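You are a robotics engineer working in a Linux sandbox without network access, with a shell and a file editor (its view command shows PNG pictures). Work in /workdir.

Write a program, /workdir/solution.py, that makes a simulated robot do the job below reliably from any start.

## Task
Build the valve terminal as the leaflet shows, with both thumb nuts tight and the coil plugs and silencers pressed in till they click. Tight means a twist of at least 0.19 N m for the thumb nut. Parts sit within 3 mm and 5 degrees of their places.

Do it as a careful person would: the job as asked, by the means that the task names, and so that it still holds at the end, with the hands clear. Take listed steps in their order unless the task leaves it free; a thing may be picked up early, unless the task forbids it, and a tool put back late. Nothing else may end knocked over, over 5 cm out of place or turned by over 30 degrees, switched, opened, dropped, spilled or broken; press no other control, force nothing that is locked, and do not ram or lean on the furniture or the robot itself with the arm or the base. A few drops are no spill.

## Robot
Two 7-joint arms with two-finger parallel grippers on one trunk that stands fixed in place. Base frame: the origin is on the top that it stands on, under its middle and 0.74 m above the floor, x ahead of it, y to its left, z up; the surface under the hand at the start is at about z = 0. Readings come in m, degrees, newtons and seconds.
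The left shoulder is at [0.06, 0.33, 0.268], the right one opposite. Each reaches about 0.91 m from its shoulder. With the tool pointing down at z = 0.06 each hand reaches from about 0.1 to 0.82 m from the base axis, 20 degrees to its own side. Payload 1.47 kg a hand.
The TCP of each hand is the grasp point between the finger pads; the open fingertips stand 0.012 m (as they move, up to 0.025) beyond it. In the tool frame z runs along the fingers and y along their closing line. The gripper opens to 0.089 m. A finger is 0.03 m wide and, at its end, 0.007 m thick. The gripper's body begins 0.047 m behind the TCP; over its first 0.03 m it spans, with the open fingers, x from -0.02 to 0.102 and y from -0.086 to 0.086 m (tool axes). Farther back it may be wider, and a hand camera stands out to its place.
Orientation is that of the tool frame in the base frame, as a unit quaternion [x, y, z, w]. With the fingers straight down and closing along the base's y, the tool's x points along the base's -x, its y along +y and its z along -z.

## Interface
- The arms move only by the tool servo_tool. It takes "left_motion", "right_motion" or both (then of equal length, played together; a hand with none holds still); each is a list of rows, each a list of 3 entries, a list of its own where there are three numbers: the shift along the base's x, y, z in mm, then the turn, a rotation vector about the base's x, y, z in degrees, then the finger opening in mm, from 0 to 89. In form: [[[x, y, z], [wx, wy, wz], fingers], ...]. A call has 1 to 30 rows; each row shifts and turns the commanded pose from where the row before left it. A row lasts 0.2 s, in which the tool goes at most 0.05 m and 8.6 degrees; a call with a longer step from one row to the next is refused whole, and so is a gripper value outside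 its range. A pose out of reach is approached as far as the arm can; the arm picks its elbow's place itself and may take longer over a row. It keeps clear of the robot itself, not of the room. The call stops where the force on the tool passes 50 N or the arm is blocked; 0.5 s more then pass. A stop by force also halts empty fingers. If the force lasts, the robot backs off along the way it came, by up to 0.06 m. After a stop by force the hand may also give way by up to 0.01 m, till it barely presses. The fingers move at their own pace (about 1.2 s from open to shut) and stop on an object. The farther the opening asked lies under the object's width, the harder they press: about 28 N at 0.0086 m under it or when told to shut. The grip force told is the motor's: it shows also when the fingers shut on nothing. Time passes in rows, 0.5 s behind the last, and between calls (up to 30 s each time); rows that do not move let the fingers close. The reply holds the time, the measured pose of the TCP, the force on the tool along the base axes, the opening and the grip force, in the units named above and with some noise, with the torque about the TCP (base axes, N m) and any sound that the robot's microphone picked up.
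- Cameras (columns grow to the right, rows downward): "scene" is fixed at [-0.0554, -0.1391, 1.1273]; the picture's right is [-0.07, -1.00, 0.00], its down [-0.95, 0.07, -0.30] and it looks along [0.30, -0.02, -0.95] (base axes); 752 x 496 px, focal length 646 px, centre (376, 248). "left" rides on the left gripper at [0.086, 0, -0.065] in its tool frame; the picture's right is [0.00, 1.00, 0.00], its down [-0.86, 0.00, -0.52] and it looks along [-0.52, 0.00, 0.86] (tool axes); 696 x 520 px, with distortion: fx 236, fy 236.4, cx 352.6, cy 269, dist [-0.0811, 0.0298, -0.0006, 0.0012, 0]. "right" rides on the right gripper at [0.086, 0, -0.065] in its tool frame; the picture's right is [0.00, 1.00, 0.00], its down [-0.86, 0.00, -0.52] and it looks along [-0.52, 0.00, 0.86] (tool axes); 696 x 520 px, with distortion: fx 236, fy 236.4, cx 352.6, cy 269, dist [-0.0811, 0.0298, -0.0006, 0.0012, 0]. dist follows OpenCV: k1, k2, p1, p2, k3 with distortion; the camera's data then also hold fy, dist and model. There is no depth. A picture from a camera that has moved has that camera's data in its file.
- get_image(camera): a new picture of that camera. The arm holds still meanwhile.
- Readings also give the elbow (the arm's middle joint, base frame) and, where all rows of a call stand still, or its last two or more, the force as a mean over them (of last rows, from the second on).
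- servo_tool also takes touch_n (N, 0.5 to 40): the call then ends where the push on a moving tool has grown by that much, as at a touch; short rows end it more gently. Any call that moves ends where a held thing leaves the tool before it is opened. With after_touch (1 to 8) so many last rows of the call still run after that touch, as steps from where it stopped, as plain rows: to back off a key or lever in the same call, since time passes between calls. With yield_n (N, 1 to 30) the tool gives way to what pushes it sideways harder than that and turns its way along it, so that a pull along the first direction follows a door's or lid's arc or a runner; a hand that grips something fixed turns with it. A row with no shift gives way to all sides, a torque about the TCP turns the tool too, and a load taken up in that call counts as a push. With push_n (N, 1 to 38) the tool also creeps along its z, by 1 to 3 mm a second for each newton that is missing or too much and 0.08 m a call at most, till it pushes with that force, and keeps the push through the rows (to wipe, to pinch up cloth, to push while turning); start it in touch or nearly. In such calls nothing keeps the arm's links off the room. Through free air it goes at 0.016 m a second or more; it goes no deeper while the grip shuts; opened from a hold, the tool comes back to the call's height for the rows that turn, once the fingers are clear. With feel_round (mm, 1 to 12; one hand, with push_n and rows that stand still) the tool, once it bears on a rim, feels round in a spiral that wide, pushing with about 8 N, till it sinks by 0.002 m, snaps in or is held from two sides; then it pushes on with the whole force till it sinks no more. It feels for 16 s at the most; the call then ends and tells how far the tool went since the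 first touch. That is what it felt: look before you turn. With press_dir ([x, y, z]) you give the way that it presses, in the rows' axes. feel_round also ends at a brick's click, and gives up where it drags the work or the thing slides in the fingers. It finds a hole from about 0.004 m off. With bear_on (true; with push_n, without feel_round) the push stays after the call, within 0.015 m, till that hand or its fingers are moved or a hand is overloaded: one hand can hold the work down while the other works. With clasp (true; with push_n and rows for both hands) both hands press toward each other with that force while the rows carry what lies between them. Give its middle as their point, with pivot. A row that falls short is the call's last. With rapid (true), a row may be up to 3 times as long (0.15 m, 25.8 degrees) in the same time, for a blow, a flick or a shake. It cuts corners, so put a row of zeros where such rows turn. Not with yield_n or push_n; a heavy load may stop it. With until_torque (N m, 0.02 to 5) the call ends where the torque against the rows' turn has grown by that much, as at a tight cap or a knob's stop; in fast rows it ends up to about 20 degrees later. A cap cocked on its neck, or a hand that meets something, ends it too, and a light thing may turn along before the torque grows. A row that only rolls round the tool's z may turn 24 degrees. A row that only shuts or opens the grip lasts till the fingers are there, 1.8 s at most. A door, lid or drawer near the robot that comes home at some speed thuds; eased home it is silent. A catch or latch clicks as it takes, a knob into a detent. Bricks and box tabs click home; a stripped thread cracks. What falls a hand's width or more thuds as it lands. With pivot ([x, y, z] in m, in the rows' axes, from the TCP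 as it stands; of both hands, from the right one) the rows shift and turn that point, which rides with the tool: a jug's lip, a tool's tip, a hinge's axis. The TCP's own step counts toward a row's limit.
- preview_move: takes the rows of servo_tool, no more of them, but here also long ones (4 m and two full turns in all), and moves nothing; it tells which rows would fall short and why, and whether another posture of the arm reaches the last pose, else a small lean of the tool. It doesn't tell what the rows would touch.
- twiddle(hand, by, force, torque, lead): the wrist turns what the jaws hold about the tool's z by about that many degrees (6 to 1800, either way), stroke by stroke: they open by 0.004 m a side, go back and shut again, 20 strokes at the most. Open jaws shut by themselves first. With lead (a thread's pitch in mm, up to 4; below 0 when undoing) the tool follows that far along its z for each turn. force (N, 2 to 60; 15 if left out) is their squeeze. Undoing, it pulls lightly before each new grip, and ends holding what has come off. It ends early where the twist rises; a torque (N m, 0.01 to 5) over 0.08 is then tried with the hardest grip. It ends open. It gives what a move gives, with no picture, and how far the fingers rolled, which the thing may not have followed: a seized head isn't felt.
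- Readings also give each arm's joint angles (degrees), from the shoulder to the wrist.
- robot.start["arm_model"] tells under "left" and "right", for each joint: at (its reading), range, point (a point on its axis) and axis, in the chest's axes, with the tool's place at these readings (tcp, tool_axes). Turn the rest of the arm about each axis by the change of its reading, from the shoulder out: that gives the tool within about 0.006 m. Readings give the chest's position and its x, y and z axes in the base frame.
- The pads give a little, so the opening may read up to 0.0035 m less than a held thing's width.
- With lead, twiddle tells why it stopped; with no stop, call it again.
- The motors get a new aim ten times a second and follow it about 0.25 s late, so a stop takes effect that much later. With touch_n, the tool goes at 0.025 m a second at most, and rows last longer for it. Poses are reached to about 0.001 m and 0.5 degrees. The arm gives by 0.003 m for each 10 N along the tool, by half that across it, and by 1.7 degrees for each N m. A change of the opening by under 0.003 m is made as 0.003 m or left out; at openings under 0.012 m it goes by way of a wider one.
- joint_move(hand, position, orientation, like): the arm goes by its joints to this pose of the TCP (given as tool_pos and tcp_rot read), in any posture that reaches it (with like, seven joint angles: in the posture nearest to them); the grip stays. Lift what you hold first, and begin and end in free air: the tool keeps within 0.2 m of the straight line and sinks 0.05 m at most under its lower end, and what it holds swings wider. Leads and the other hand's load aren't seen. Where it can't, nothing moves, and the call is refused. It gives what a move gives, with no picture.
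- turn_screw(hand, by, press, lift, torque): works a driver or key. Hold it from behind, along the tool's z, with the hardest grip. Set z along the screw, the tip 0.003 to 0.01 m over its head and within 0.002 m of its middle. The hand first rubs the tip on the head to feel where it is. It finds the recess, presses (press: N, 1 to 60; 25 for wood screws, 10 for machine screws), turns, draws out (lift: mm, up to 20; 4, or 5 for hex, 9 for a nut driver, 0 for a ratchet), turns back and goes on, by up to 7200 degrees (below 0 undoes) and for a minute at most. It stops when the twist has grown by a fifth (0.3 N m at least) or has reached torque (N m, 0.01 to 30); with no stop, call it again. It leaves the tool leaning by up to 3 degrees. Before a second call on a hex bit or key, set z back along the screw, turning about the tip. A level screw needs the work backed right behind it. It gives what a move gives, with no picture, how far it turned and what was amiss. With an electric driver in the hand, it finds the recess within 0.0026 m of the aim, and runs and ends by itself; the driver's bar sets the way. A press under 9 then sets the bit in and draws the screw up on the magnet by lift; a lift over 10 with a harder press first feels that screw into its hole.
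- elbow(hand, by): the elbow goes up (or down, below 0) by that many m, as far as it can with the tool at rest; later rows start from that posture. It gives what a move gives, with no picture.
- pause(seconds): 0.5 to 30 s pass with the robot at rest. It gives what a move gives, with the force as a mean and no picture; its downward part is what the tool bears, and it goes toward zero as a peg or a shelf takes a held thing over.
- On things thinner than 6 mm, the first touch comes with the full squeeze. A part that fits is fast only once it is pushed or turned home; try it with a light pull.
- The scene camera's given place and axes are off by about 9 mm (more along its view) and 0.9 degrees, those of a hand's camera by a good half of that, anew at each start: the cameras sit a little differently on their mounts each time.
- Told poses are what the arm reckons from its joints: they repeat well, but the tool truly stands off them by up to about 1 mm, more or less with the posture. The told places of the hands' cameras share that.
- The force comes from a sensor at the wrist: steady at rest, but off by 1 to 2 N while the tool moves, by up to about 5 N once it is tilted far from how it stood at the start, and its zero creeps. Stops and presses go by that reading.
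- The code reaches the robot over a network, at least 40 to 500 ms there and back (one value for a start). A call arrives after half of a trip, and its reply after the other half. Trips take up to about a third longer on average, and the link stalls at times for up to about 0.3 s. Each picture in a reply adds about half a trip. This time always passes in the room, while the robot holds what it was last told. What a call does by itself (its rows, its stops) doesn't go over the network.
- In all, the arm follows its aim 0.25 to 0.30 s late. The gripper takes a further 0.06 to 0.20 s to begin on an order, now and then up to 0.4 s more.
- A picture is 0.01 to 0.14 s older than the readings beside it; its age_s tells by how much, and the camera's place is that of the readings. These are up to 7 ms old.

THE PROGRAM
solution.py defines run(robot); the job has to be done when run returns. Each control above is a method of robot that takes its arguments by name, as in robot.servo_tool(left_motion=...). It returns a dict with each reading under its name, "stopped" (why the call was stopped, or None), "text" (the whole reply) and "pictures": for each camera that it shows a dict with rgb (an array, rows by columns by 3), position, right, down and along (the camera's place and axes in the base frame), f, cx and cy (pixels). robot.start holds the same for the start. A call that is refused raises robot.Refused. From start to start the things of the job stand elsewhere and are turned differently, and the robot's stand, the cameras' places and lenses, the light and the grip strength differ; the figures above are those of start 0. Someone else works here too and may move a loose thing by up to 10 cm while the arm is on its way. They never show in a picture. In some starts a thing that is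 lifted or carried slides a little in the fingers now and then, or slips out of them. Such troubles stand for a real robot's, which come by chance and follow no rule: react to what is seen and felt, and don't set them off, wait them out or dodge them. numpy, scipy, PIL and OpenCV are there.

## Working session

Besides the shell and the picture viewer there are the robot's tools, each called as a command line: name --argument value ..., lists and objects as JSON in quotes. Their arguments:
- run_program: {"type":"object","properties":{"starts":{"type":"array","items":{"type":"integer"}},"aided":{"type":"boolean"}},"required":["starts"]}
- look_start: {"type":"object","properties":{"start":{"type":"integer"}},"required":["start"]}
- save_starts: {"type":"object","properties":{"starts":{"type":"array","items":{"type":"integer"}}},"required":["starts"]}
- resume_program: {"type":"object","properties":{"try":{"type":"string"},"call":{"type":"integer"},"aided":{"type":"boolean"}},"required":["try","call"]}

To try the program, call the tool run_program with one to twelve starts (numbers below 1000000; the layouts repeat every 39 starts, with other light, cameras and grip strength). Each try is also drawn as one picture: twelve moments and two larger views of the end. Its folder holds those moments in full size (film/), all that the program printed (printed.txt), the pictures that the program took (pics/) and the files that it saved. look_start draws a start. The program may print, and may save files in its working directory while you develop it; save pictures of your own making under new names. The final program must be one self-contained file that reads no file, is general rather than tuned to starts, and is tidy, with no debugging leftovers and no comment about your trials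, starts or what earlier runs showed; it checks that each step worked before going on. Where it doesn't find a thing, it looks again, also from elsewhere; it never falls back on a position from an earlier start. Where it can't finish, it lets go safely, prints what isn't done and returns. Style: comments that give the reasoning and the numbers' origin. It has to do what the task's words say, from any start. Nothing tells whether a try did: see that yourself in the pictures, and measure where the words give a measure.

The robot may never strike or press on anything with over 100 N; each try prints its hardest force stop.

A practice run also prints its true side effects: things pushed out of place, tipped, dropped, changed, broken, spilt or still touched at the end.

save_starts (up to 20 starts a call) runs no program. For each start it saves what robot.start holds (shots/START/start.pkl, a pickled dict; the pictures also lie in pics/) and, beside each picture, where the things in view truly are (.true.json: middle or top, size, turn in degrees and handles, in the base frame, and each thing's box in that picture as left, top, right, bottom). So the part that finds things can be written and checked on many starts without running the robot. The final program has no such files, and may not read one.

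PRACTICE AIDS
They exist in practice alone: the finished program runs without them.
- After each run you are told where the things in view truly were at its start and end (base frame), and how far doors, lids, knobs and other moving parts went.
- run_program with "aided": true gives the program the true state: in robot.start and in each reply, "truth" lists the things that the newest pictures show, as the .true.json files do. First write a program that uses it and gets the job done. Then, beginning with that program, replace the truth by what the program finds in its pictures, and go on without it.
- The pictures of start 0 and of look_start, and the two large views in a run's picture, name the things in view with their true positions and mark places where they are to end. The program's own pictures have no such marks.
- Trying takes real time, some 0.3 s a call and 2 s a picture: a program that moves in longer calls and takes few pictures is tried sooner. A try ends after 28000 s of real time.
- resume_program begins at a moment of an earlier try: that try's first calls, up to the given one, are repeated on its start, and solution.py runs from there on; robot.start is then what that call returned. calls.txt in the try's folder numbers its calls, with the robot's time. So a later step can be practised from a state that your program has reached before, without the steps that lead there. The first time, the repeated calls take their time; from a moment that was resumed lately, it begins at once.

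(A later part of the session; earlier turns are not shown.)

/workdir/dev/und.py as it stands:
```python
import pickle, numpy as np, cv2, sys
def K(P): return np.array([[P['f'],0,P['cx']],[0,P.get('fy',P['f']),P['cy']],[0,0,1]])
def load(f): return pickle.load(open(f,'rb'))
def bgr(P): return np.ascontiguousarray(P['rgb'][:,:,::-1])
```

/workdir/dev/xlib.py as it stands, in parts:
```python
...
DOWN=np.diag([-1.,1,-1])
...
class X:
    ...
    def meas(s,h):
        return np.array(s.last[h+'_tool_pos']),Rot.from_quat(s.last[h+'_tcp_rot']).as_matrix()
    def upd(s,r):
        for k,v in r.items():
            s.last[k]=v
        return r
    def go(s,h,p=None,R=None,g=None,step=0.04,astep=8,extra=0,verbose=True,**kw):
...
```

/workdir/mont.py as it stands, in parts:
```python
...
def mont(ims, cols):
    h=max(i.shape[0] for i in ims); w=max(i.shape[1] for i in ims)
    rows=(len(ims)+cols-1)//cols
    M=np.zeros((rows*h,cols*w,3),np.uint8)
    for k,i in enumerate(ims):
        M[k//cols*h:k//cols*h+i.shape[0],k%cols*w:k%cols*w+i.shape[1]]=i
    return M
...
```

run_program --starts '[1]' --aided true

```text
start 1: the program ran to its end; ended at 70 s after 59 calls; force stops 0; side effects: none; picture: runs/004_start1/film.png
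truly, at the start (base frame, m): solenoid valve middle [0.395, 0.2, 0.03], turned -103.0 degrees; solenoid valve middle [0.178, 0.279, 0.03], turned 70.0 degrees; solenoid valve middle [0.256, 0.416, 0.03], turned 37.0 degrees; solenoid valve middle [0.273, 0.329, 0.03], turned -62.0 degrees; blanking block middle [0.308, 0.513, 0.015], turned 49.0 degrees; clamp bar middle [0.207, -0.031, 0.005], turned 81.0 degrees; thumb nut middle [0.238, -0.292, 0.009], turned 82.0 degrees; thumb nut middle [0.111, 0.13, 0.009], turned 84.0 degrees; silencer middle [0.377, 0.078, 0.008], turned 55.0 degrees; silencer middle [0.374, -0.308, 0.008], turned -142.0 degrees; coil plug middle [0.444, -0.185, 0.009], turned -97.0 degrees; coil plug middle [0.497, -0.207, 0.009], turned 65.0 degrees; coil plug middle [0.289, -0.236, 0.009], turned 48.0 degrees; coil plug middle [0.131, -0.168, 0.009], turned -73.0 degrees; leaflet middle [0.561, 0.102, 0.133], turned -84.0 degrees; silencer holder middle [0.395, -0.22, 0.009], turned -90.0 degrees
truly, at the end (base frame, m): solenoid valve middle [0.395, 0.2, 0.03], turned -103.0 degrees; solenoid valve middle [0.178, 0.279, 0.03], turned 70.0 degrees; solenoid valve middle [0.256, 0.416, 0.03], turned 37.0 degrees; solenoid valve middle [0.273, 0.329, 0.03], turned -62.0 degrees; blanking block middle [0.308, 0.513, 0.015], turned 49.0 degrees; clamp bar middle [0.207, -0.031, 0.005], turned 81.0 degrees; thumb nut middle [0.238, -0.292, 0.009], turned 82.0 degrees; thumb nut middle [0.111, 0.13, 0.009], turned 84.0 degrees; silencer middle [0.377, 0.078, 0.008], turned 55.0 degrees; silencer middle [0.374, -0.308, 0.008], turned -142.0 degrees; coil plug middle [0.444, -0.185, 0.009], turned -97.0 degrees; coil plug middle [0.497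, -0.207, 0.009], turned 65.0 degrees; coil plug middle [0.289, -0.236, 0.009], turned 48.0 degrees; coil plug middle [0.131, -0.168, 0.009], turned -73.0 degrees; silencer holder middle [0.395, -0.22, 0.009], turned -90.0 degrees; leaflet middle [0.561, 0.102, 0.133], turned -84.0 degrees
.1005] err mm [ -7.9 -10.9   1.6] deg 82.6 F [-0.2, -0.1, 0.0] w 0.0888 None J [69.9, -115.7, -68.4, 168.0, -73.6, 117.3, -175.6] pics []
left go [0.35 0.4  0.25] err mm [0.  0.2 0.3] deg 0.4 F [0.0, -0.1, -0.1] w 0.0888 None J [76.3, -83.5, -49.5, 138.0, -53.4, 110.2, -136.6] pics []
left go [0.3217 0.513  0.0697] err mm [-0.5  0.2  0. ] deg 0.2 F [-0.1, -0.1, -0.2] w 0.0888 None J [50.0, -96.5, -79.4, 150.9, -83.9, 101.2, -159.0] pics []
left go [0.308  0.513  0.0713] err mm [ 0.3 -0.2 -0.3] deg 0.2 F [-0.3, 0.2, -0.2] w 0.0888 None J [36.4, -94.5, -80.8, 164.7, -95.5, 92.0, -110.6] pics []
left go [0.3  0.45 0.3 ] err mm [-0.4 -0.7 -0.3] deg 0.3 F [-0.2, -0.1, -0.1] w 0.0888 None J [63.0, -80.8, -40.9, 134.8, -45.3, 114.6, -148.0] pics []
right go [ 0.3104 -0.236   0.0508] err mm [ 0.8 -1.  -1.2] deg 0.1 F [-0.1, -0.3, 0.2] w 0.0888 None J [67.5, -26.2, -57.0, 167.0, -39.8, 35.0, -132.1] pics []
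right go [ 0.2961 -0.2281  0.0547] err mm [-1.3 -0.3 -0. ] deg 0.2 F [-0.3, 0.0, 0.0] w 0.0888 None J [60.1, -43.1, -66.7, 176.5, -67.1, 30.9, -169.6] pics []
right go [ 0.2811 -0.2289  0.0547] err mm [12.5  1.6 -0.3] deg 77.0 F [-0.2, -0.2, 0.1] w 0.0888 None J [72.5, -94.6, -88.3, 173.0, -90.2, 80.9, -175.4] pics []
right go [ 0.2969 -0.2431  0.0547] err mm [ 0.2  0.6 -0.6] deg 0.2 F [-0.3, 0.0, 0.0] w 0.0888 None J [96.2, -86.1, -78.5, 169.0, -89.0, 96.5, -53.2] pics []
right go [ 0.3954 -0.308   0.0508] err mm [ 0.4 -0.5  0.2] deg 0.3 F [-0.3, -0.1, 0.1] w 0.0888 None J [89.9, -91.3, -84.1, 148.3, -85.4, 94.3, -121.6] pics []
right go [ 0.3824 -0.3014  0.0547] err mm [-0.1  0.1  0.3] deg 0.4 F [-0.1, 0.0, 0.1] w 0.0888 None J [73.7, -93.9, -87.7, 160.0, -93.0, 81.5, -164.3] pics []
right go [ 0.3674 -0.2996  0.0547] err mm [13.6 -0.9 -0.4] deg 80.1 F [-0.4, -0.2, 0.1] w 0.0888 None J [73.4, -94.7, -88.0, 159.1, -91.2, 81.4, -175.4] pics []
right go [ 0.4138 -0.22    0.0641] err mm [ 0.7 -0.4  0.7] deg 0.4 F [-0.3, -0.1, 0.2] w 0.0888 None J [108.9, -84.1, -83.6, 141.4, -81.2, 89.7, -109.4] pics []
right go [ 0.238  -0.2814  0.0547] err mm [63.  22.6  4.4] deg 32.8 F [0.0, 0.2, 0.1] w 0.0888 None J [73.3, -102.5, -85.2, 168.5, -85.8, 93.9, -175.5] pics []
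right go [ 0.3 -0.2  0.2] err mm [0.1 0.  0. ] deg 0.3 F [-0.1, 0.1, -0.1] w 0.0888 None J [101.0, -74.7, -52.7, 150.0, -50.1, 93.8, -102.4] pics []
right go [ 0.1997 -0.1403  0.0637] err mm [ 0.3 -0.8  0.1] deg 0.3 F [0.2, -0.1, 0.0] w 0.0888 None J [115.0, -76.6, -75.6, 168.1, -72.7, 79.7, -121.9] pics []
```

```bash
cd /workdir; cat > dev/show.py <<'E'
import sys; sys.path.insert(0,'dev'); sys.path.insert(0,'.')
from und import *; from mont import mont
# show.py out cols scale crop(l,t,r,b or -) files...
out,cols,sc,crop=sys.argv[1],int(sys.argv[2]),float(sys.argv[3]),sys.argv[4]
ims=[]
for f in sys.argv[5:]:
    im=bgr(load(f)['P']) if f.endswith('pkl') else cv2.imread(f)
    if crop!='-':
        l,t,r,b=map(int,crop.split(',')); im=im[t:b,l:r]
    im=cv2.resize(im,None,fx=sc,fy=sc,interpolation=cv2.INTER_CUBIC if sc>1 else cv2.INTER_AREA)
    if im.shape[1]!=752*sc and 'scene' not in f and 'film' not in f and not f.startswith('v/'): im=cv2.rotate(im,cv2.ROTATE_180)
    cv2.putText(im,f.split('/')[-1][:-4],(5,18),0,0.6,(0,255,255),1)
    ims.append(im)
cv2.imwrite('v/'+out+'.png',mont(ims,cols))
E
d=runs/004_start1; python3 dev/show.py a 2 1.3 - $d/m0.pkl $d/m2.pkl $d/mt1.pkl $d/mo2.pkl;  python3 dev/show.py b 3 2.2 230,150,480,390 $d/{v0,v1,v2,v3,b0,b1}.pkl; python3 dev/show.py c 4 2.5 260,180,450,360 $d/{p0,p1,p2,p3,s0,s1,s2,h0,n0,bar0}.pkl
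```

```text
(no output)
```

View /workdir/v/a.png

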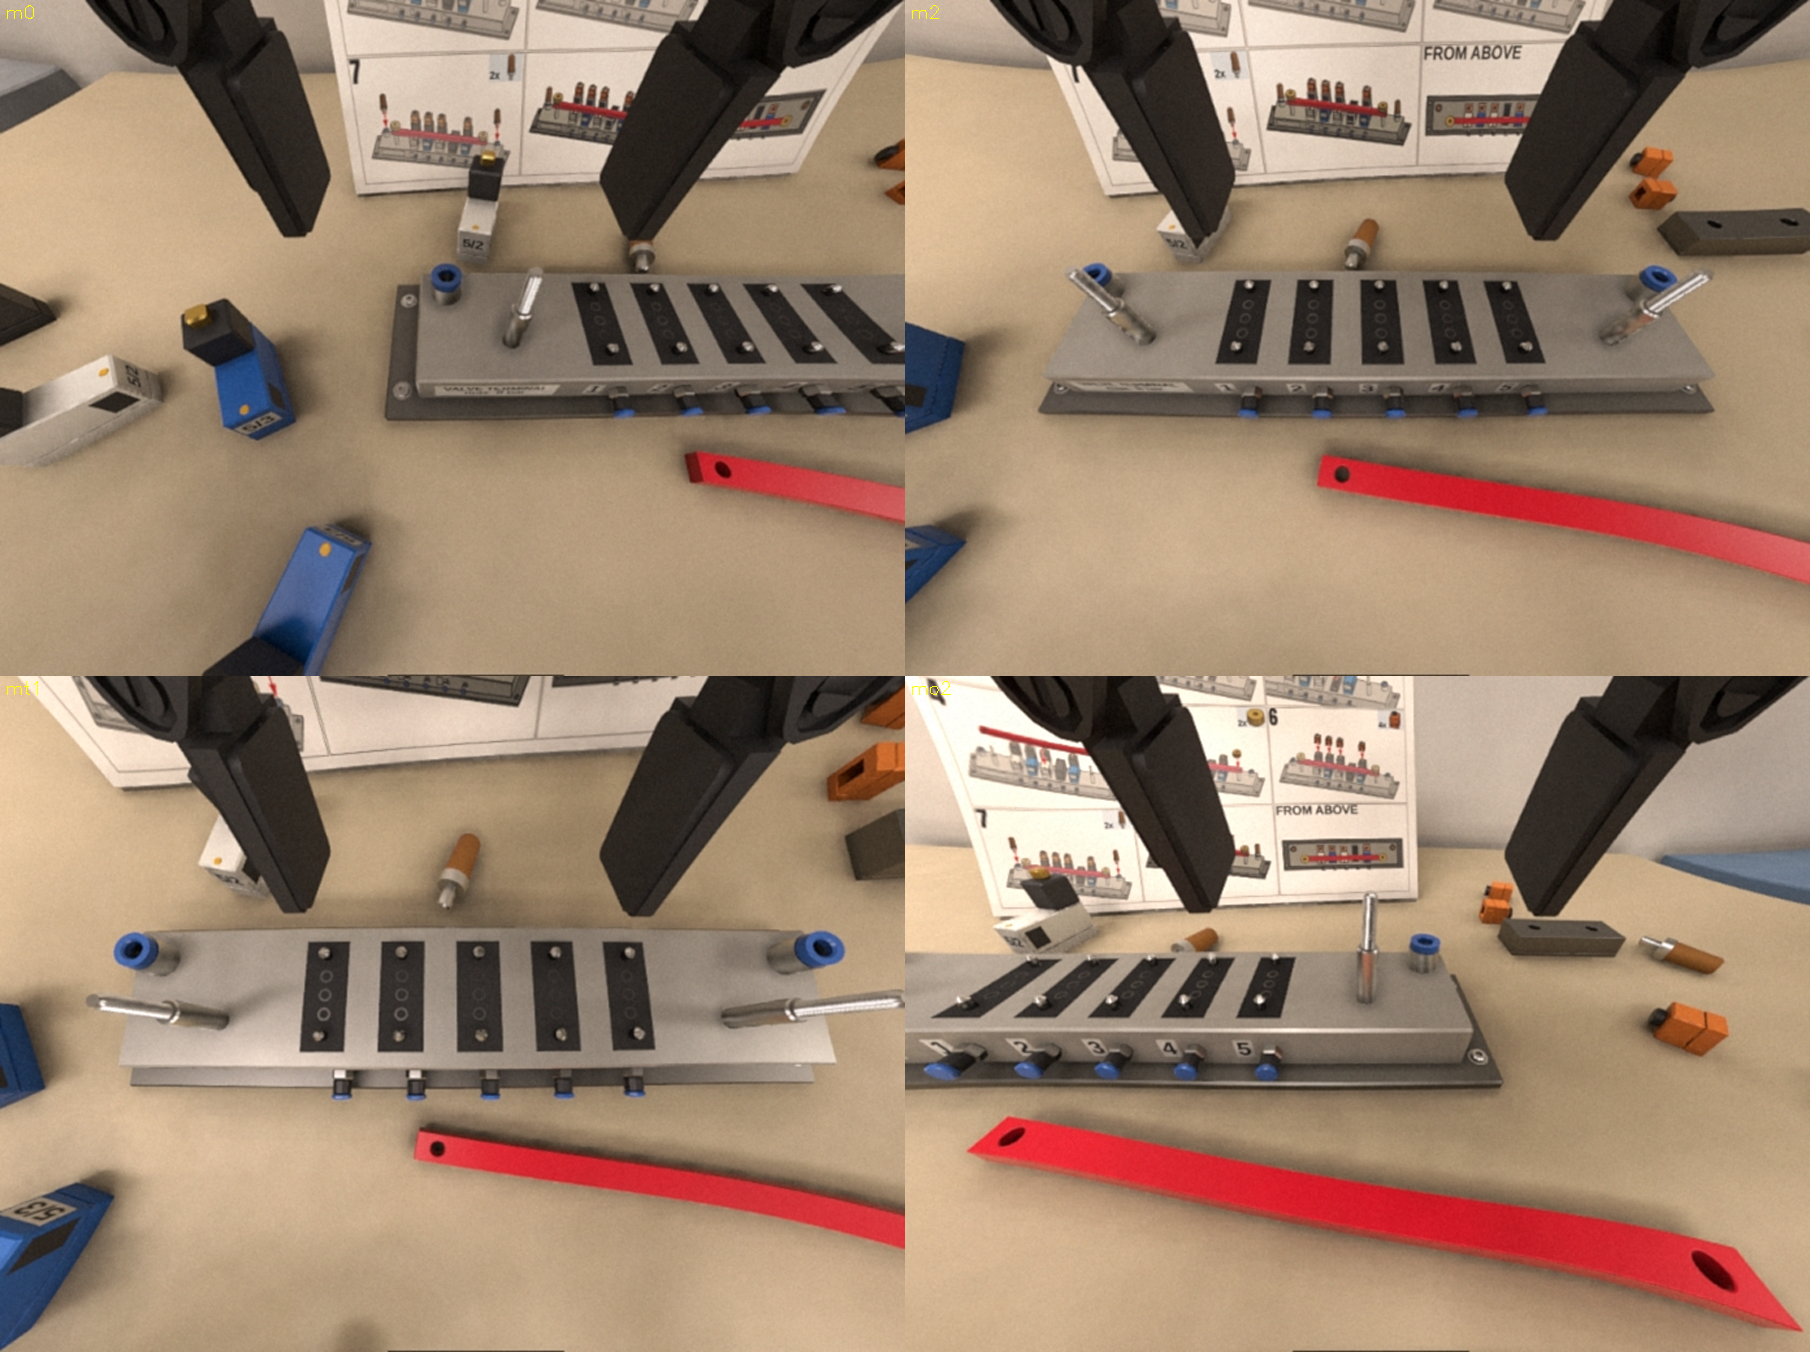

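View /workdir/v/b.png

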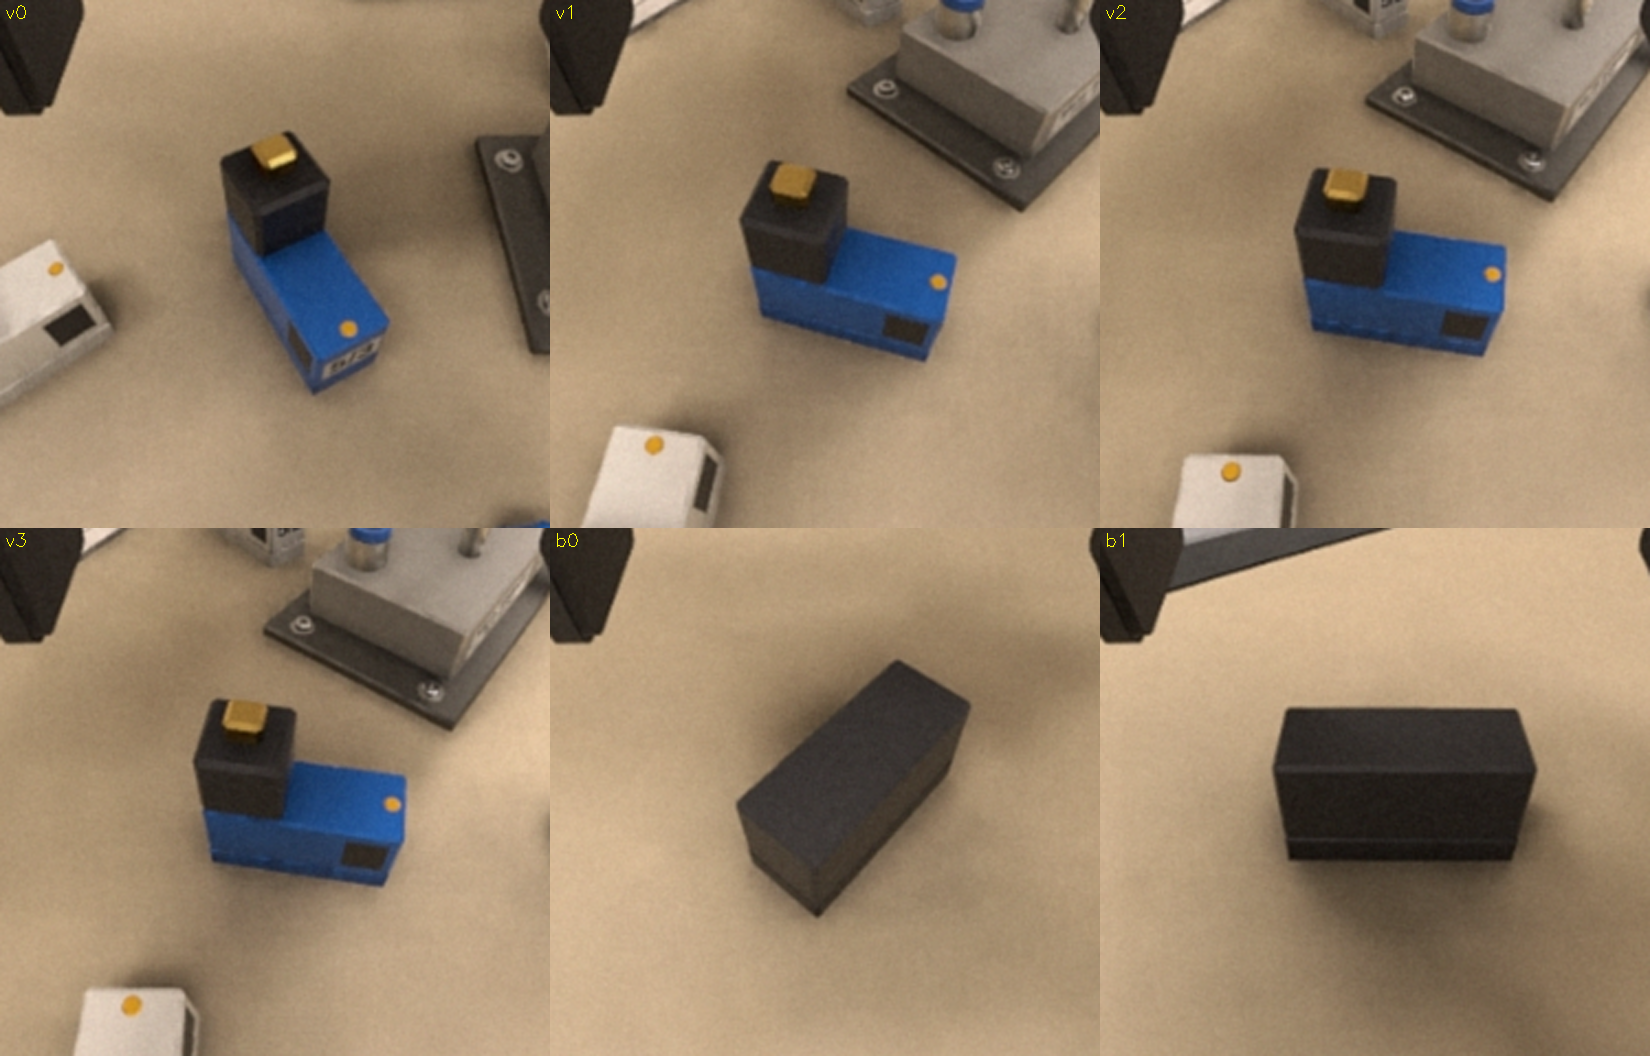

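View /workdir/v/c.png

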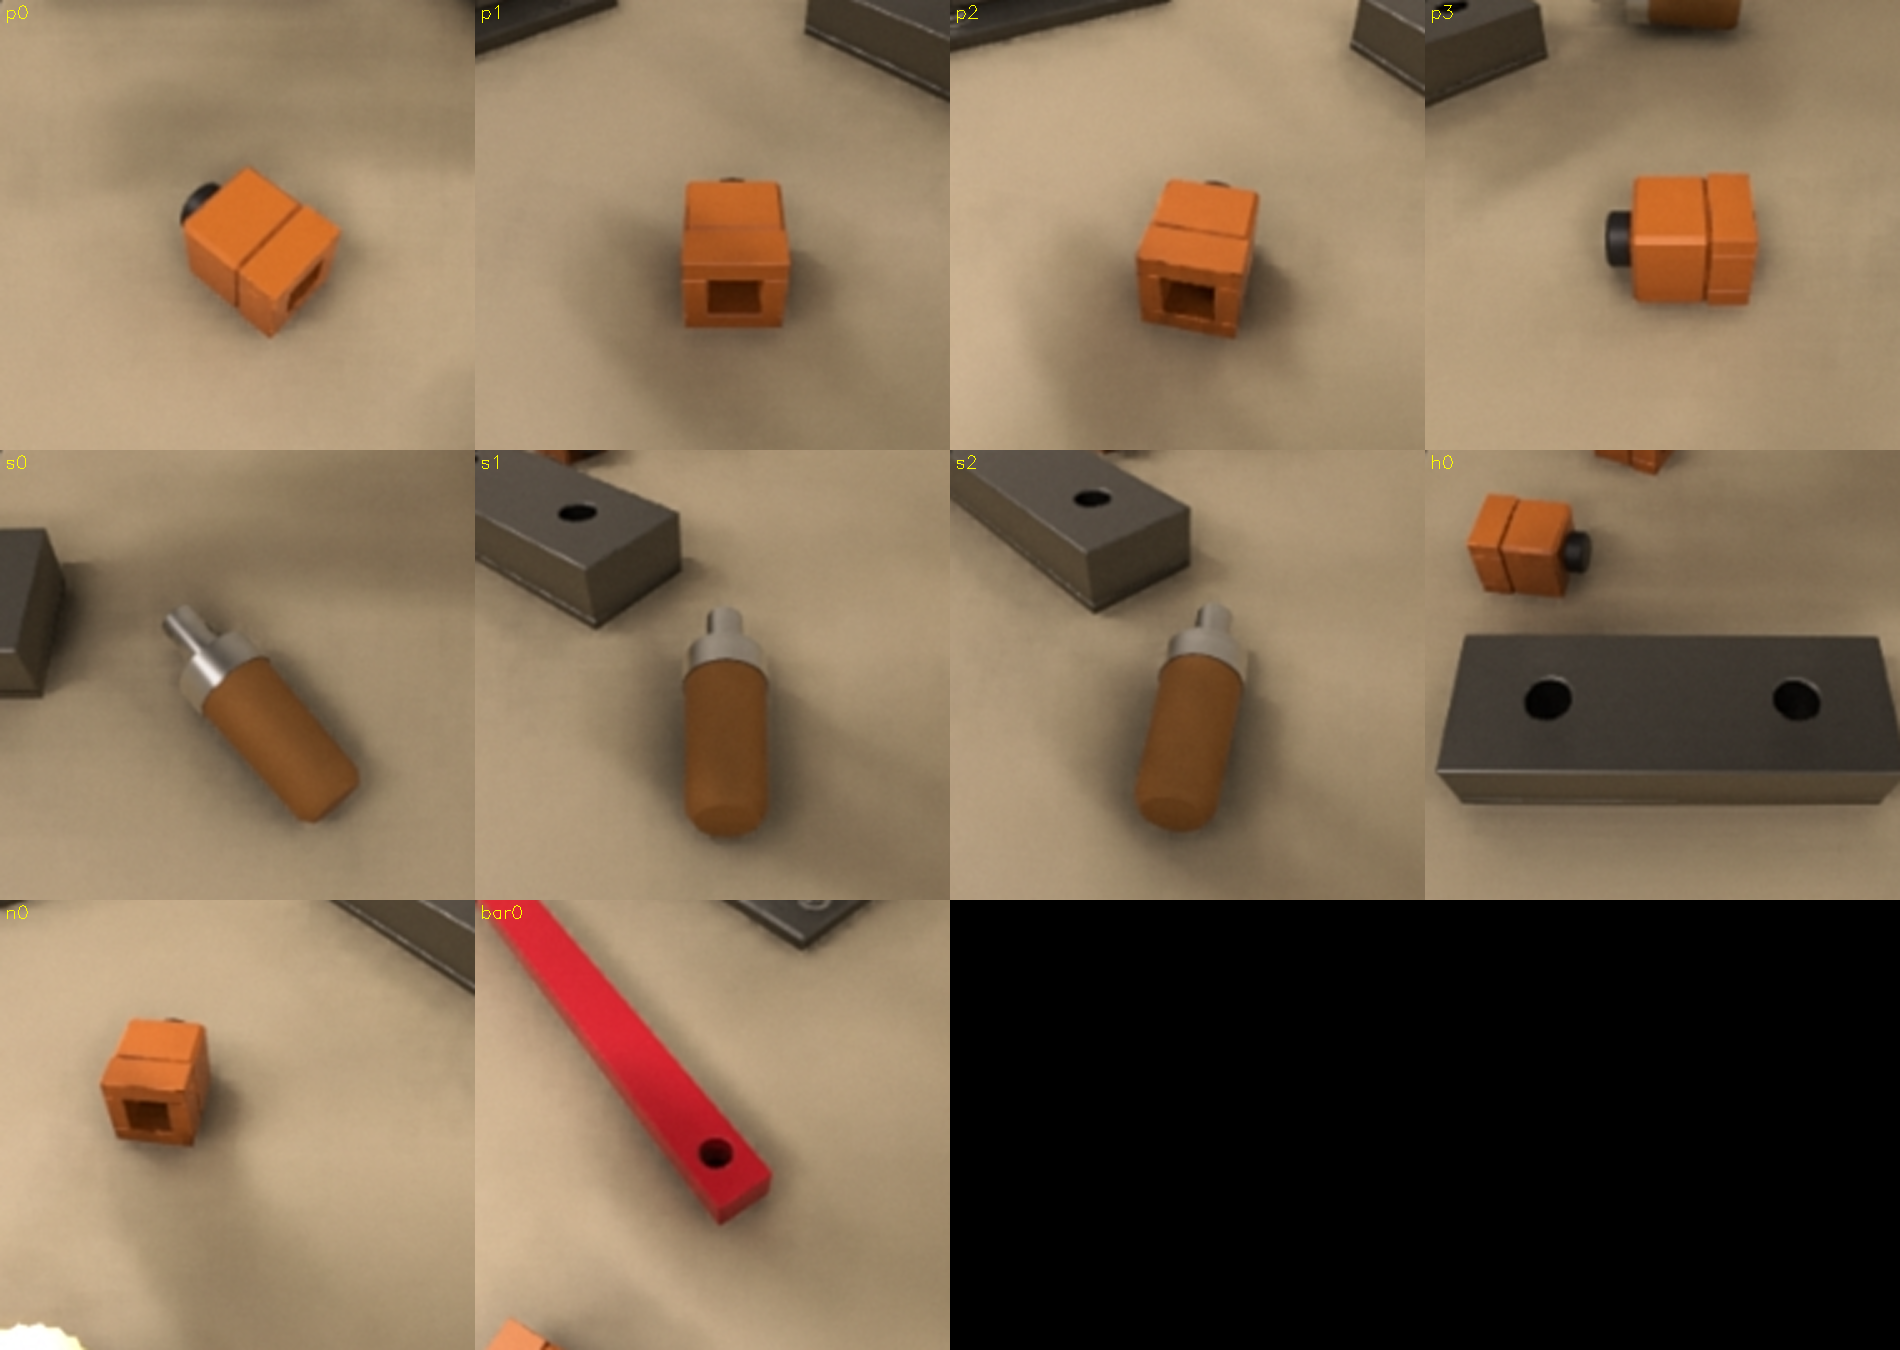

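```bash
cd /workdir; cat dev/xlib.py > solution.py; cat >> solution.py <<'E'
def run(robot):
    x=X(robot)
    x.go('right',[0.3,-0.4,0.35])
    x.go('left',[0.2,0.1,0.1],DOWN,g=30)
    def step(d,n=0,w=(0,0,0),**kw):
        p0,R0=x.meas('left')
        r=x.upd(robot.servo_tool(left_motion=[[list(d),list(w),30]]+[[[0,0,0],[0,0,0],30]]*n,**kw))
        p1,R1=x.meas('left')
        print(d,w,n,'->',((p1-p0)*1000).round(1),Rot.from_matrix(R1@R0.T).as_rotvec(degrees=True).round(2),p1,r['t'],r['left_joint angles'])
    step((0,0,0));step((0,0,0),3);step((0,0,0))
    for a in (0.3,0.3,0.3,-0.3,-0.3,-0.3,1,1,-1,-1,3,-3,10,-10): step((a,0,0))
    for a in (0.3,0.3,0.3,-0.3,-0.3,-0.3,1,1,-1,-1,3,-3): step((0,a,0))
    for a in (0.3,0.3,-0.3,-0.3,1,1,-1,-1,-20,20): step((0,0,a))
    for a in (0.3,0.3,-0.3,-0.3,1,-1): step((0,0,0),w=(0,0,a))
    for a in (0.3,0.3,-0.3,-0.3,1,-1): step((0,0,0),w=(a,0,0))
    print(x.last['text'])
    for p,like in (([0.3,0.1,0.2],None),([0.3,0.1,0.2],[40,-10,0,130,0,40,-130]),([0.3,0.1,0.2],[60,-50,-40,130,-40,60,-130]),([0.3,0.101,0.2],None),([0.3,0.4,0.2],[0,-10,0,130,0,40,170])):
        try:
            kw={} if like is None else dict(like=like)
            r=x.upd(robot.joint_move(hand='left',position=p,orientation=[0,1,0,0],**kw)); print(p,like,r['t'],r['stopped'],r['left_tool_pos'],r['left_tcp_rot'],r['left_joint angles'])
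        except robot.Refused as e: print('ref',e)
    print(r['text'])
    print(robot.preview_move(left_motion=[[[0,-900,0],[0,0,0],30],[[0,300,0],[0,0,170],30]]))
E
```

```text
(no output)
```

run_program --starts '[1]'

```text
start 1: the program ran to its end; ended at 58 s after 59 calls; force stops 0; side effects: none; picture: runs/005_start1/film.png
truly, at the start (base frame, m): solenoid valve middle [0.395, 0.2, 0.03], turned -103.0 degrees; solenoid valve middle [0.178, 0.279, 0.03], turned 70.0 degrees; solenoid valve middle [0.256, 0.416, 0.03], turned 37.0 degrees; solenoid valve middle [0.273, 0.329, 0.03], turned -62.0 degrees; blanking block middle [0.308, 0.513, 0.015], turned 49.0 degrees; clamp bar middle [0.207, -0.031, 0.005], turned 81.0 degrees; thumb nut middle [0.238, -0.292, 0.009], turned 82.0 degrees; thumb nut middle [0.111, 0.13, 0.009], turned 84.0 degrees; silencer middle [0.377, 0.078, 0.008], turned 55.0 degrees; silencer middle [0.374, -0.308, 0.008], turned -142.0 degrees; coil plug middle [0.444, -0.185, 0.009], turned -97.0 degrees; coil plug middle [0.497, -0.207, 0.009], turned 65.0 degrees; coil plug middle [0.289, -0.236, 0.009], turned 48.0 degrees; coil plug middle [0.131, -0.168, 0.009], turned -73.0 degrees; leaflet middle [0.561, 0.102, 0.133], turned -84.0 degrees; silencer holder middle [0.395, -0.22, 0.009], turned -90.0 degrees
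truly, at the end (base frame, m): solenoid valve middle [0.395, 0.2, 0.03], turned -103.0 degrees; solenoid valve middle [0.178, 0.279, 0.03], turned 70.0 degrees; solenoid valve middle [0.256, 0.416, 0.03], turned 37.0 degrees; solenoid valve middle [0.273, 0.329, 0.03], turned -62.0 degrees; blanking block middle [0.308, 0.513, 0.015], turned 49.0 degrees; clamp bar middle [0.207, -0.031, 0.005], turned 81.0 degrees; thumb nut middle [0.238, -0.292, 0.009], turned 82.0 degrees; thumb nut middle [0.111, 0.13, 0.009], turned 84.0 degrees; silencer middle [0.377, 0.078, 0.008], turned 55.0 degrees; silencer middle [0.374, -0.308, 0.008], turned -142.0 degrees; coil plug middle [0.444, -0.185, 0.009], turned -97.0 degrees; coil plug middle [0.497, -0.207, 0.009], turned 65.0 degrees; coil plug middle [0.289, -0.236, 0.009], turned 48.0 degrees; coil plug middle [0.131, -0.168, 0.009], turned -73.0 degrees; silencer holder middle [0.395, -0.22, 0.009], turned -90.0 degrees; leaflet middle [0.561, 0.102, 0.133], turned -84.0 degrees
, 0.0, -0.1]
left_wrist_torque: [0.01, -0.03, 0.0]
left_grip_width: 0.03
left_finger_force: 0.1
left_joint angles: [55.6, -28.4, 3.5, 166.6, 2.5, 41.7, -123.2]
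left_elbow: [0.0049, 0.4048, 0.5509]
right_tool_pos: [0.2999, -0.3991, 0.3509]
right_tcp_rot: [0.001, 1.0, 0.0, 0.0]
right_ft_force: [0.2, -0.2, 0.2]
right_wrist_torque: [0.01, 0.03, 0.0]
right_grip_width: 0.0888
right_finger_force: 0.0
right_joint angles: [48.0, -60.5, -32.2, 130.8, -28.5, 103.6, -156.4]
right_elbow: [-0.075, -0.522, 0.451]
left joints allow a turn about the tool's z of: [100.0, -340.0]
chest position: [0.0001, 0.0002, 0.268]
chest axes: [[1.0, 0.0, 0.0], [0.0, 1.0, 0.0], [0.0, 0.0, 1.0]]
[0.3, 0.1, 0.2] None 48.2 None [0.3007, 0.1003, 0.2005] [0.003, 1.0, 0.0, -0.001] [54.6, -25.5, -10.1, 145.8, -5.0, 59.6, -132.3]
[0.3, 0.1, 0.2] [40, -10, 0, 130, 0, 40, -130] 49.1 None [0.3003, 0.1002, 0.2002] [0.003, 1.0, 0.001, 0.0] [50.4, -25.3, -6.2, 145.9, -3.1, 59.4, -133.8]
[0.3, 0.1, 0.2] [60, -50, -40, 130, -40, 60, -130] 50.5 None [0.3004, 0.1002, 0.2] [0.0, 1.0, -0.002, -0.001] [76.7, -29.4, -30.4, 145.6, -16.2, 61.2, -122.4]
[0.3, 0.101, 0.2] None 51.3 None [0.3002, 0.101, 0.2001] [0.0, 1.0, -0.002, 0.0] [76.5, -29.6, -30.2, 145.8, -16.3, 61.2, -122.4]
[0.3, 0.4, 0.2] [0, -10, 0, 130, 0, 40, 170] 57.5 None [0.2999, 0.4002, 0.1998] [0.001, 1.0, 0.001, 0.001] [-33.8, -47.0, 15.6, 158.4, 12.2, 67.9, 152.2]
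t: 57.5
left_tool_pos: [0.2999, 0.4002, 0.1998]
left_tcp_rot: [0.001, 1.0, 0.001, 0.001]
left_ft_force: [0.0, -0.4, 0.0]
left_wrist_torque: [0.06, -0.01, 0.01]
left_grip_width: 0.03
left_finger_force: 0.0
left_joint angles: [-33.8, -47.0, 15.6, 158.4, 12.2, 67.9, 152.2]
left_elbow: [-0.0818, 0.2179, 0.5051]
right_tool_pos: [0.2999, -0.3991, 0.351]
right_tcp_rot: [0.001, 1.0, 0.0, 0.0]
right_ft_force: [0.0, 0.0, 0.0]
right_wrist_torque: [-0.01, 0.01, 0.0]
right_grip_width: 0.0888
right_finger_force: 0.1
right_joint angles: [48.0, -60.5, -32.2, 130.8, -28.5, 103.6, -156.4]
right_elbow: [-0.075, -0.522, 0.451]
chest position: [0.0001, 0.0002, 0.268]
chest axes: [[1.0, 0.0, 0.0], [0.0, 1.0, 0.0], [0.0, 0.0, 1.0]]
{'stopped': None, 'text': "left hand would fall short: row 1, 2 (row 1: the arm would meet the robot's body; short by 0.587 m and 0.0 degrees; another posture of the arm reaches the last pose)", 'left hand would fall short': "row 1, 2 (row 1: the arm would meet the robot's body; short by 0.587 m and 0.0 degrees; another posture of the arm reaches the last pose)", 'pictures': {}}
```

```bash
cd /workdir; cat runs/005_start1/printed.txt | cut -c1-900
```

```text
right go [ 0.3  -0.4   0.35] err mm [-0.1  1.   1. ] deg 0.0 F [0.3, -0.1, 0.3] w 0.0888 None J [48.1, -60.5, -32.2, 130.8, -28.5, 103.6, -156.4] pics []
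left go [0.2 0.1 0.1] err mm [-0.5  1.1  0.4] deg 0.2 F [0.1, -0.2, -0.1] w 0.03 None J [55.4, -28.7, 3.6, 166.7, 2.8, 42.0, -123.6] pics []
(0, 0, 0) (0, 0, 0) 0 -> [ 0.1 -0.9  0. ] [-0.11  0.11 -0.  ] [0.1996 0.1002 0.1004] 5.8 [55.5, -28.5, 3.5, 166.6, 2.9, 41.8, -123.7]
(0, 0, 0) (0, 0, 0) 3 -> [0.1 0.1 0. ] [0. 0. 0.] [0.1997 0.1003 0.1004] 7.3 [55.5, -28.5, 3.5, 166.6, 2.9, 41.8, -123.7]
(0, 0, 0) (0, 0, 0) 0 -> [0. 0. 0.] [0. 0. 0.] [0.1997 0.1003 0.1004] 8.1 [55.5, -28.5, 3.5, 166.6, 2.9, 41.8, -123.7]
(0.3, 0, 0) (0, 0, 0) 0 -> [0. 0. 0.] [0. 0. 0.] [0.1997 0.1003 0.1004] 8.9 [55.5, -28.5, 3.5, 166.6, 2.9, 41.8, -123.7]
(0.3, 0, 0) (0, 0, 0) 0 -> [ 1.1  0.3 -0.1] [0. 0. 0.] [0.2008 0.1006 0.1003] 9.7 [55.4, -28.4, 3.4, 166.6, 2.8, 41.8, -123.8]
(0.3, 0, 0) (0, 0, 0) 0 -> [-0.1 -0.1  0. ] [0. 0. 0.] [0.2007 0.1005 0.1003] 10.5 [55.4, -28.4, 3.4, 166.6, 2.8, 41.8, -123.8]
(-0.3, 0, 0) (0, 0, 0) 0 -> [0. 0. 0.] [0. 0. 0.] [0.2007 0.1005 0.1003] 11.3 [55.4, -28.4, 3.4, 166.6, 2.8, 41.8, -123.8]
(-0.3, 0, 0) (0, 0, 0) 0 -> [-1.2 -0.2 -0.2] [0. 0. 0.] [0.1995 0.1003 0.1001] 12.1 [55.5, -28.5, 3.5, 166.6, 2.9, 41.8, -123.6]
(-0.3, 0, 0) (0, 0, 0) 0 -> [0.1 0.1 0. ] [0. 0. 0.] [0.1996 0.1004 0.1001] 12.9 [55.5, -28.5, 3.5, 166.6, 2.9, 41.8, -123.7]
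(1, 0, 0) (0, 0, 0) 0 -> [1.1 0.2 0. ] [0. 0. 0.] [0.2007 0.1006 0.1001] 13.8 [55.4, -28.4, 3.4, 166.6, 2.8, 41.8, -123.8]
(1, 0, 0) (0, 0, 0) 0 -> [ 0.9  0.1 -0.2] [0. 0. 0.] [0.2016 0.1007 0.0999] 14.6 [55.3, -28.3, 3.3, 166.5, 2.7, 41.7, -124.0]
(-1, 0, 0) (0, 0, 0) 0 -> [-0.8 -0.3  0.2] [0. 0. 0.] [0.2008 0.1004 0.1001] 15.4 [55.4, -28.3, 3.4, 166.6, 2.8, 41.7, -123.8]
(-1, 0, 0) (0, 0, 0) 0 -> [-1.4 -0.2 -0.1] [0. 0. 0.] [0.1994 0.1002 0.1   ] 16.2 [55.5, -28.4, 3.5, 166.6, 2.9, 41.8, -123.6]
(3, 0, 0) (0, 0, 0) 0 -> [ 3.6 -0.3  0.2] [0. 0. 0.] [0.203  0.0999 0.1002] 17.0 [55.2, -27.9, 3.2, 166.3, 2.7, 41.6, -124.1]
(-3, 0, 0) (0, 0, 0) 0 -> [-3.5  0.4 -0.5] [ 0.11 -0.   -0.  ] [0.1995 0.1003 0.0997] 17.8 [55.5, -28.4, 3.5, 166.7, 2.9, 41.7, -123.6]
(10, 0, 0) (0, 0, 0) 0 -> [10.4  0.1  0. ] [ 0.    0.11 -0.  ] [0.2099 0.1004 0.0997] 18.6 [54.5, -26.9, 2.4, 165.7, 2.1, 41.3, -125.0]
(-10, 0, 0) (0, 0, 0) 0 -> [-10.6   0.    0. ] [-0.   -0.11  0.  ] [0.1993 0.1004 0.0997] 19.4 [55.6, -28.4, 3.5, 166.7, 2.9, 41.7, -123.5]
(0, 0.3, 0) (0, 0, 0) 0 -> [ 0.4 -0.2  0.2] [-0.11  0.    0.  ] [0.1997 0.1002 0.0999] 20.2 [55.6, -28.4, 3.4, 166.6, 2.9, 41.7, -123.6]
(0, 0.3, 0) (0, 0, 0) 0 -> [-0.2  1.1  0. ] [0. 0. 0.] [0.1995 0.1013 0.0999] 21.1 [55.5, -28.6, 3.4, 166.8, 2.8, 41.8, -123.7]
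(0, 0.3, 0) (0, 0, 0) 0 -> [ 0.1 -0.1  0.1] [0. 0. 0.] [0.1996 0.1012 0.1   ] 21.9 [55.5, -28.6, 3.4, 166.8, 2.8, 41.8, -123.7]
(0, -0.3, 0) (0, 0, 0) 0 -> [0. 0. 0.] [0. 0. 0.] [0.1996 0.1012 0.1   ] 22.7 [55.5, -28.6, 3.4, 166.8, 2.8, 41.8, -123.7]
(0, -0.3, 0) (0, 0, 0) 0 -> [0. 0. 0.] [0. 0. 0.] [0.1996 0.1012 0.1   ] 23.5 [55.5, -28.6, 3.4, 166.8, 2.8, 41.8, -123.7]
(0, -0.3, 0) (0, 0, 0) 0 -> [ 0.4 -1.1 -0.1] [0. 0. 0.] [0.2    0.1001 0.0999] 24.3 [55.6, -28.3, 3.4, 166.6, 2.9, 41.7, -123.6]
(0, 1, 0) (0, 0, 0) 0 -> [-0.6  1.  -0.1] [0. 0. 0.] [0.1994 0.1011 0.0998] 25.1 [55.5, -28.6, 3.4, 166.8, 2.8, 41.8, -123.7]
(0, 1, 0) (0, 0, 0) 0 -> [-0.3  1.1 -0.1] [0. 0. 0.] [0.1991 0.1022 0.0997] 25.9 [55.5, -28.9, 3.3, 167.0, 2.8, 41.8, -123.7]
(0, -1, 0) (0, 0, 0) 0 -> [ 0.3 -1.2  0.1] [0. 0. 0.] [0.1994 0.101  0.0998] 26.7 [55.5, -28.6, 3.4, 166.8, 2.8, 41.8, -123.7]
(0, -1, 0) (0, 0, 0) 0 -> [ 0.2 -1.   0.1] [0. 0. 0.] [0.1996 0.1    0.0999] 27.5 [55.6, -28.3, 3.4, 166.6, 2.9, 41.7, -123.6]
(0, 3, 0) (0, 0, 0) 0 -> [ 0.3  3.8 -0.2] [0. 0. 0.] [0.1999 0.1038 0.0997] 28.4 [55.4, -29.1, 3.1, 167.2, 2.7, 41.9, -123.9]
(0, -3, 0) (0, 0, 0) 0 -> [-0.3 -3.8  1. ] [0. 0. 0.] [0.1996 0.1    0.1007] 29.2 [55.6, -28.5, 3.4, 166.5, 2.8, 41.9, -123.6]
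(0, 0, 0.3) (0, 0, 0) 0 -> [-0.1  0.3 -0.2] [0. 0. 0.] [0.1995 0.1003 0.1005] 30.0 [55.6, -28.5, 3.4, 166.6, 2.8, 41.9, -123.6]
(0, 0, 0.3) (0, 0, 0) 0 -> [ 0.1 -0.1  0.1] [0. 0. 0.] [0.1996 0.1002 0.1006] 30.8 [55.6, -28.5, 3.4, 166.6, 2.8, 41.9, -123.6]
(0, 0, -0.3) (0, 0, 0) 0 -> [0. 0. 0.] [0. 0. 0.] [0.1996 0.1002 0.1006] 31.6 [55.6, -28.5, 3.4, 166.6, 2.8, 41.9, -123.6]
(0, 0, -0.3) (0, 0, 0) 0 -> [0. 0. 0.] [0. 0. 0.] [0.1996 0.1002 0.1006] 32.4 [55.6, -28.5, 3.4, 166.6, 2.8, 41.9, -123.6]
(0, 0, 1) (0, 0, 0) 0 -> [ 0.  -0.1  0.9] [0. 0. 0.] [0.1996 0.1001 0.1015] 33.2 [55.6, -28.7, 3.4, 166.5, 2.8, 42.1, -123.6]
(0, 0, 1) (0, 0, 0) 0 -> [ 0.1 -0.1  1. ] [0. 0. 0.] [0.1997 0.1    0.1025] 34.0 [55.6, -28.9, 3.4, 166.4, 2.8, 42.4, -123.6]
(0, 0, -1) (0, 0, 0) 0 -> [-0.1  0.1 -1. ] [ 0.11 -0.   -0.  ] [0.1996 0.1001 0.1015] 34.9 [55.6, -28.6, 3.4, 166.5, 2.8, 42.1, -123.6]
(0, 0, -1) (0, 0, 0) 0 -> [ 0.1  0.  -1.1] [-0.11  0.    0.  ] [0.1997 0.1001 0.1004] 35.7 [55.6, -28.5, 3.4, 166.6, 2.8, 41.8, -123.6]
(0, 0, -20) (0, 0, 0) 0 -> [  0.3   0.3 -20.2] [ 0.11 -0.   -0.  ] [0.2    0.1004 0.0802] 36.5 [55.6, -24.3, 3.4, 167.8, 2.8, 36.5, -123.6]
(0, 0, 20) (0, 0, 0) 0 -> [-0.5  0.5 19.5] [-0.11  0.    0.  ] [0.1995 0.1009 0.0997] 37.3 [55.7, -28.5, 3.3, 166.7, 2.7, 41.7, -123.6]
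(0, 0, 0) (0, 0, 0.3) 0 -> [ 0.1 -0.4  0.9] [0. 0. 0.] [0.1996 0.1005 0.1006] 38.1 [55.7, -28.5, 3.3, 166.6, 2.8, 41.9, -123.6]
(0, 0, 0) (0, 0, 0.3) 0 -> [ 0.   0.1 -0.1] [0.   0.   0.46] [0.1996 0.1006 0.1005] 38.9 [55.6, -28.5, 3.4, 166.6, 2.8, 41.9, -123.1]
(0, 0, 0) (0, 0, -0.3) 0 -> [0.  0.  0.1] [0. 0. 0.] [0.1996 0.1006 0.1006] 39.7 [55.6, -28.5, 3.4, 166.6, 2.8, 41.9, -123.1]
(0, 0, 0) (0, 0, -0.3) 0 -> [-0.1 -0.1 -0.1] [-0.   -0.   -0.46] [0.1995 0.1005 0.1005] 40.5 [55.7, -28.5, 3.3, 166.6, 2.7, 41.9, -123.6]
(0, 0, 0) (0, 0, 1) 0 -> [0.1 0.1 0. ] [0.   0.   1.03] [0.1996 0.1006 0.1005] 41.3 [55.5, -28.5, 3.5, 166.6, 2.9, 41.8, -122.7]
(0, 0, 0) (0, 0, -1) 0 -> [-0.1  0.  -0.1] [-0.   -0.   -1.03] [0.1995 0.1006 0.1004] 42.1 [55.7, -28.5, 3.3, 166.6, 2.7, 41.8, -123.5]
(0, 0, 0) (0.3, 0, 0) 0 -> [ 0.1  0.2 -0.1] [ 0.46 -0.23  0.11] [0.1996 0.1008 0.1003] 43.0 [55.6, -28.3, 3.6, 166.5, 2.4, 42.0, -123.1]
(0, 0, 0) (0.3, 0, 0) 0 -> [ 0.1 -0.6  0.3] [ 0.34  0.23 -0.11] [0.1997 0.1002 0.1006] 43.8 [55.5, -27.9, 3.7, 166.0, 2.3, 42.5, -123.0]
(0, 0, 0) (-0.3, 0, 0) 0 -> [-0.2  0.2 -0.3] [-0.34 -0.11  0.  ] [0.1995 0.1004 0.1003] 44.6 [55.6, -28.3, 3.6, 166.5, 2.5, 42.0, -123.1]
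(0, 0, 0) (-0.3, 0, 0) 0 -> [ 0.1 -0.1  0.2] [-0.   -0.11 -0.  ] [0.1996 0.1003 0.1005] 45.4 [55.6, -28.3, 3.6, 166.4, 2.5, 42.0, -123.1]
(0, 0, 0) (1, 0, 0) 0 -> [ 0.2 -0.1  0.1] [0.34 0.11 0.  ] [0.1998 0.1002 0.1006] 46.2 [55.5, -27.9, 3.7, 166.0, 2.3, 42.5, -122.9]
(0, 0, 0) (-1, 0, 0) 0 -> [-0.2  0.1 -0.3] [-0.57 -0.11 -0.  ] [0.1996 0.1003 0.1003] 47.0 [55.6, -28.4, 3.5, 166.6, 2.5, 41.7, -123.2]
t: 47.0
left_tool_pos: [0.1996, 0.1003, 0.1003]
left_tcp_rot: [0.001, 1.0, 0.0, 0.0]
left_ft_force: [-0.1, 0.0, -0.1]
left_wrist_torque: [0.01, -0.03, 0.0]
left_grip_width: 0.03
left_finger_force: 0.1
left_joint angles: [55.6, -28.4, 3.5, 166.6, 2.5, 41.7, -123.2]
left_elbow: [0.0049, 0.4048, 0.5509]
right_tool_pos: [0.2999, -0.3991, 0.3509]
right_tcp_rot: [0.001, 1.0, 0.0, 0.0]
right_ft_force: [0.2, -0.2, 0.2]
right_wrist_torque: [0.01, 0.03, 0.0]
right_grip_width: 0.0888
right_finger_force: 0.0
right_joint angles: [48.0, -60.5, -32.2, 130.8, -28.5, 103.6, -156.4]
right_elbow: [-0.075, -0.522, 0.451]
left joints allow a turn about the tool's z of: [100.0, -340.0]
chest position: [0.0001, 0.0002, 0.268]
chest axes: [[1.0, 0.0, 0.0], [0.0, 1.0, 0.0], [0.0, 0.0, 1.0]]
[0.3, 0.1, 0.2] None 48.2 None [0.3007, 0.1003, 0.2005] [0.003, 1.0, 0.0, -0.001] [54.6, -25.5, -10.1, 145.8, -5.0, 59.6, -132.3]
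[0.3, 0.1, 0.2] [40, -10, 0, 130, 0, 40, -130] 49.1 None [0.3003, 0.1002, 0.2002] [0.003, 1.0, 0.001, 0.0] [50.4, -25.3, -6.2, 145.9, -3.1, 59.4, -133.8]
[0.3, 0.1, 0.2] [60, -50, -40, 130, -40, 60, -130] 50.5 None [0.3004, 0.1002, 0.2] [0.0, 1.0, -0.002, -0.001] [76.7, -29.4, -30.4, 145.6, -16.2, 61.2, -122.4]
[0.3, 0.101, 0.2] None 51.3 None [0.3002, 0.101, 0.2001] [0.0, 1.0, -0.002, 0.0] [76.5, -29.6, -30.2, 145.8, -16.3, 61.2, -122.4]
[0.3, 0.4, 0.2] [0, -10, 0, 130, 0, 40, 170] 57.5 None [0.2999, 0.4002, 0.1998] [0.001, 1.0, 0.001, 0.001] [-33.8, -47.0, 15.6, 158.4, 12.2, 67.9, 152.2]
t: 57.5
left_tool_pos: [0.2999, 0.4002, 0.1998]
left_tcp_rot: [0.001, 1.0, 0.001, 0.001]
left_ft_force: [0.0, -0.4, 0.0]
left_wrist_torque: [0.06, -0.01, 0.01]
left_grip_width: 0.03
left_finger_force: 0.0
left_joint angles: [-33.8, -47.0, 15.6, 158.4, 12.2, 67.9, 152.2]
left_elbow: [-0.0818, 0.2179, 0.5051]
right_tool_pos: [0.2999, -0.3991, 0.351]
right_tcp_rot: [0.001, 1.0, 0.0, 0.0]
right_ft_force: [0.0, 0.0, 0.0]
right_wrist_torque: [-0.01, 0.01, 0.0]
right_grip_width: 0.0888
right_finger_force: 0.1
right_joint angles: [48.0, -60.5, -32.2, 130.8, -28.5, 103.6, -156.4]
right_elbow: [-0.075, -0.522, 0.451]
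chest position: [0.0001, 0.0002, 0.268]
chest axes: [[1.0, 0.0, 0.0], [0.0, 1.0, 0.0], [0.0, 0.0, 1.0]]
{'stopped': None, 'text': "left hand would fall short: row 1, 2 (row 1: the arm would meet the robot's body; short by 0.587 m and 0.0 degrees; another posture of the arm reaches the last pose)", 'left hand would fall short': "row 1, 2 (row 1: the arm would meet the robot's body; short by 0.587 m and 0.0 degrees; another posture of the arm reaches the last pose)", 'pictures': {}}
```

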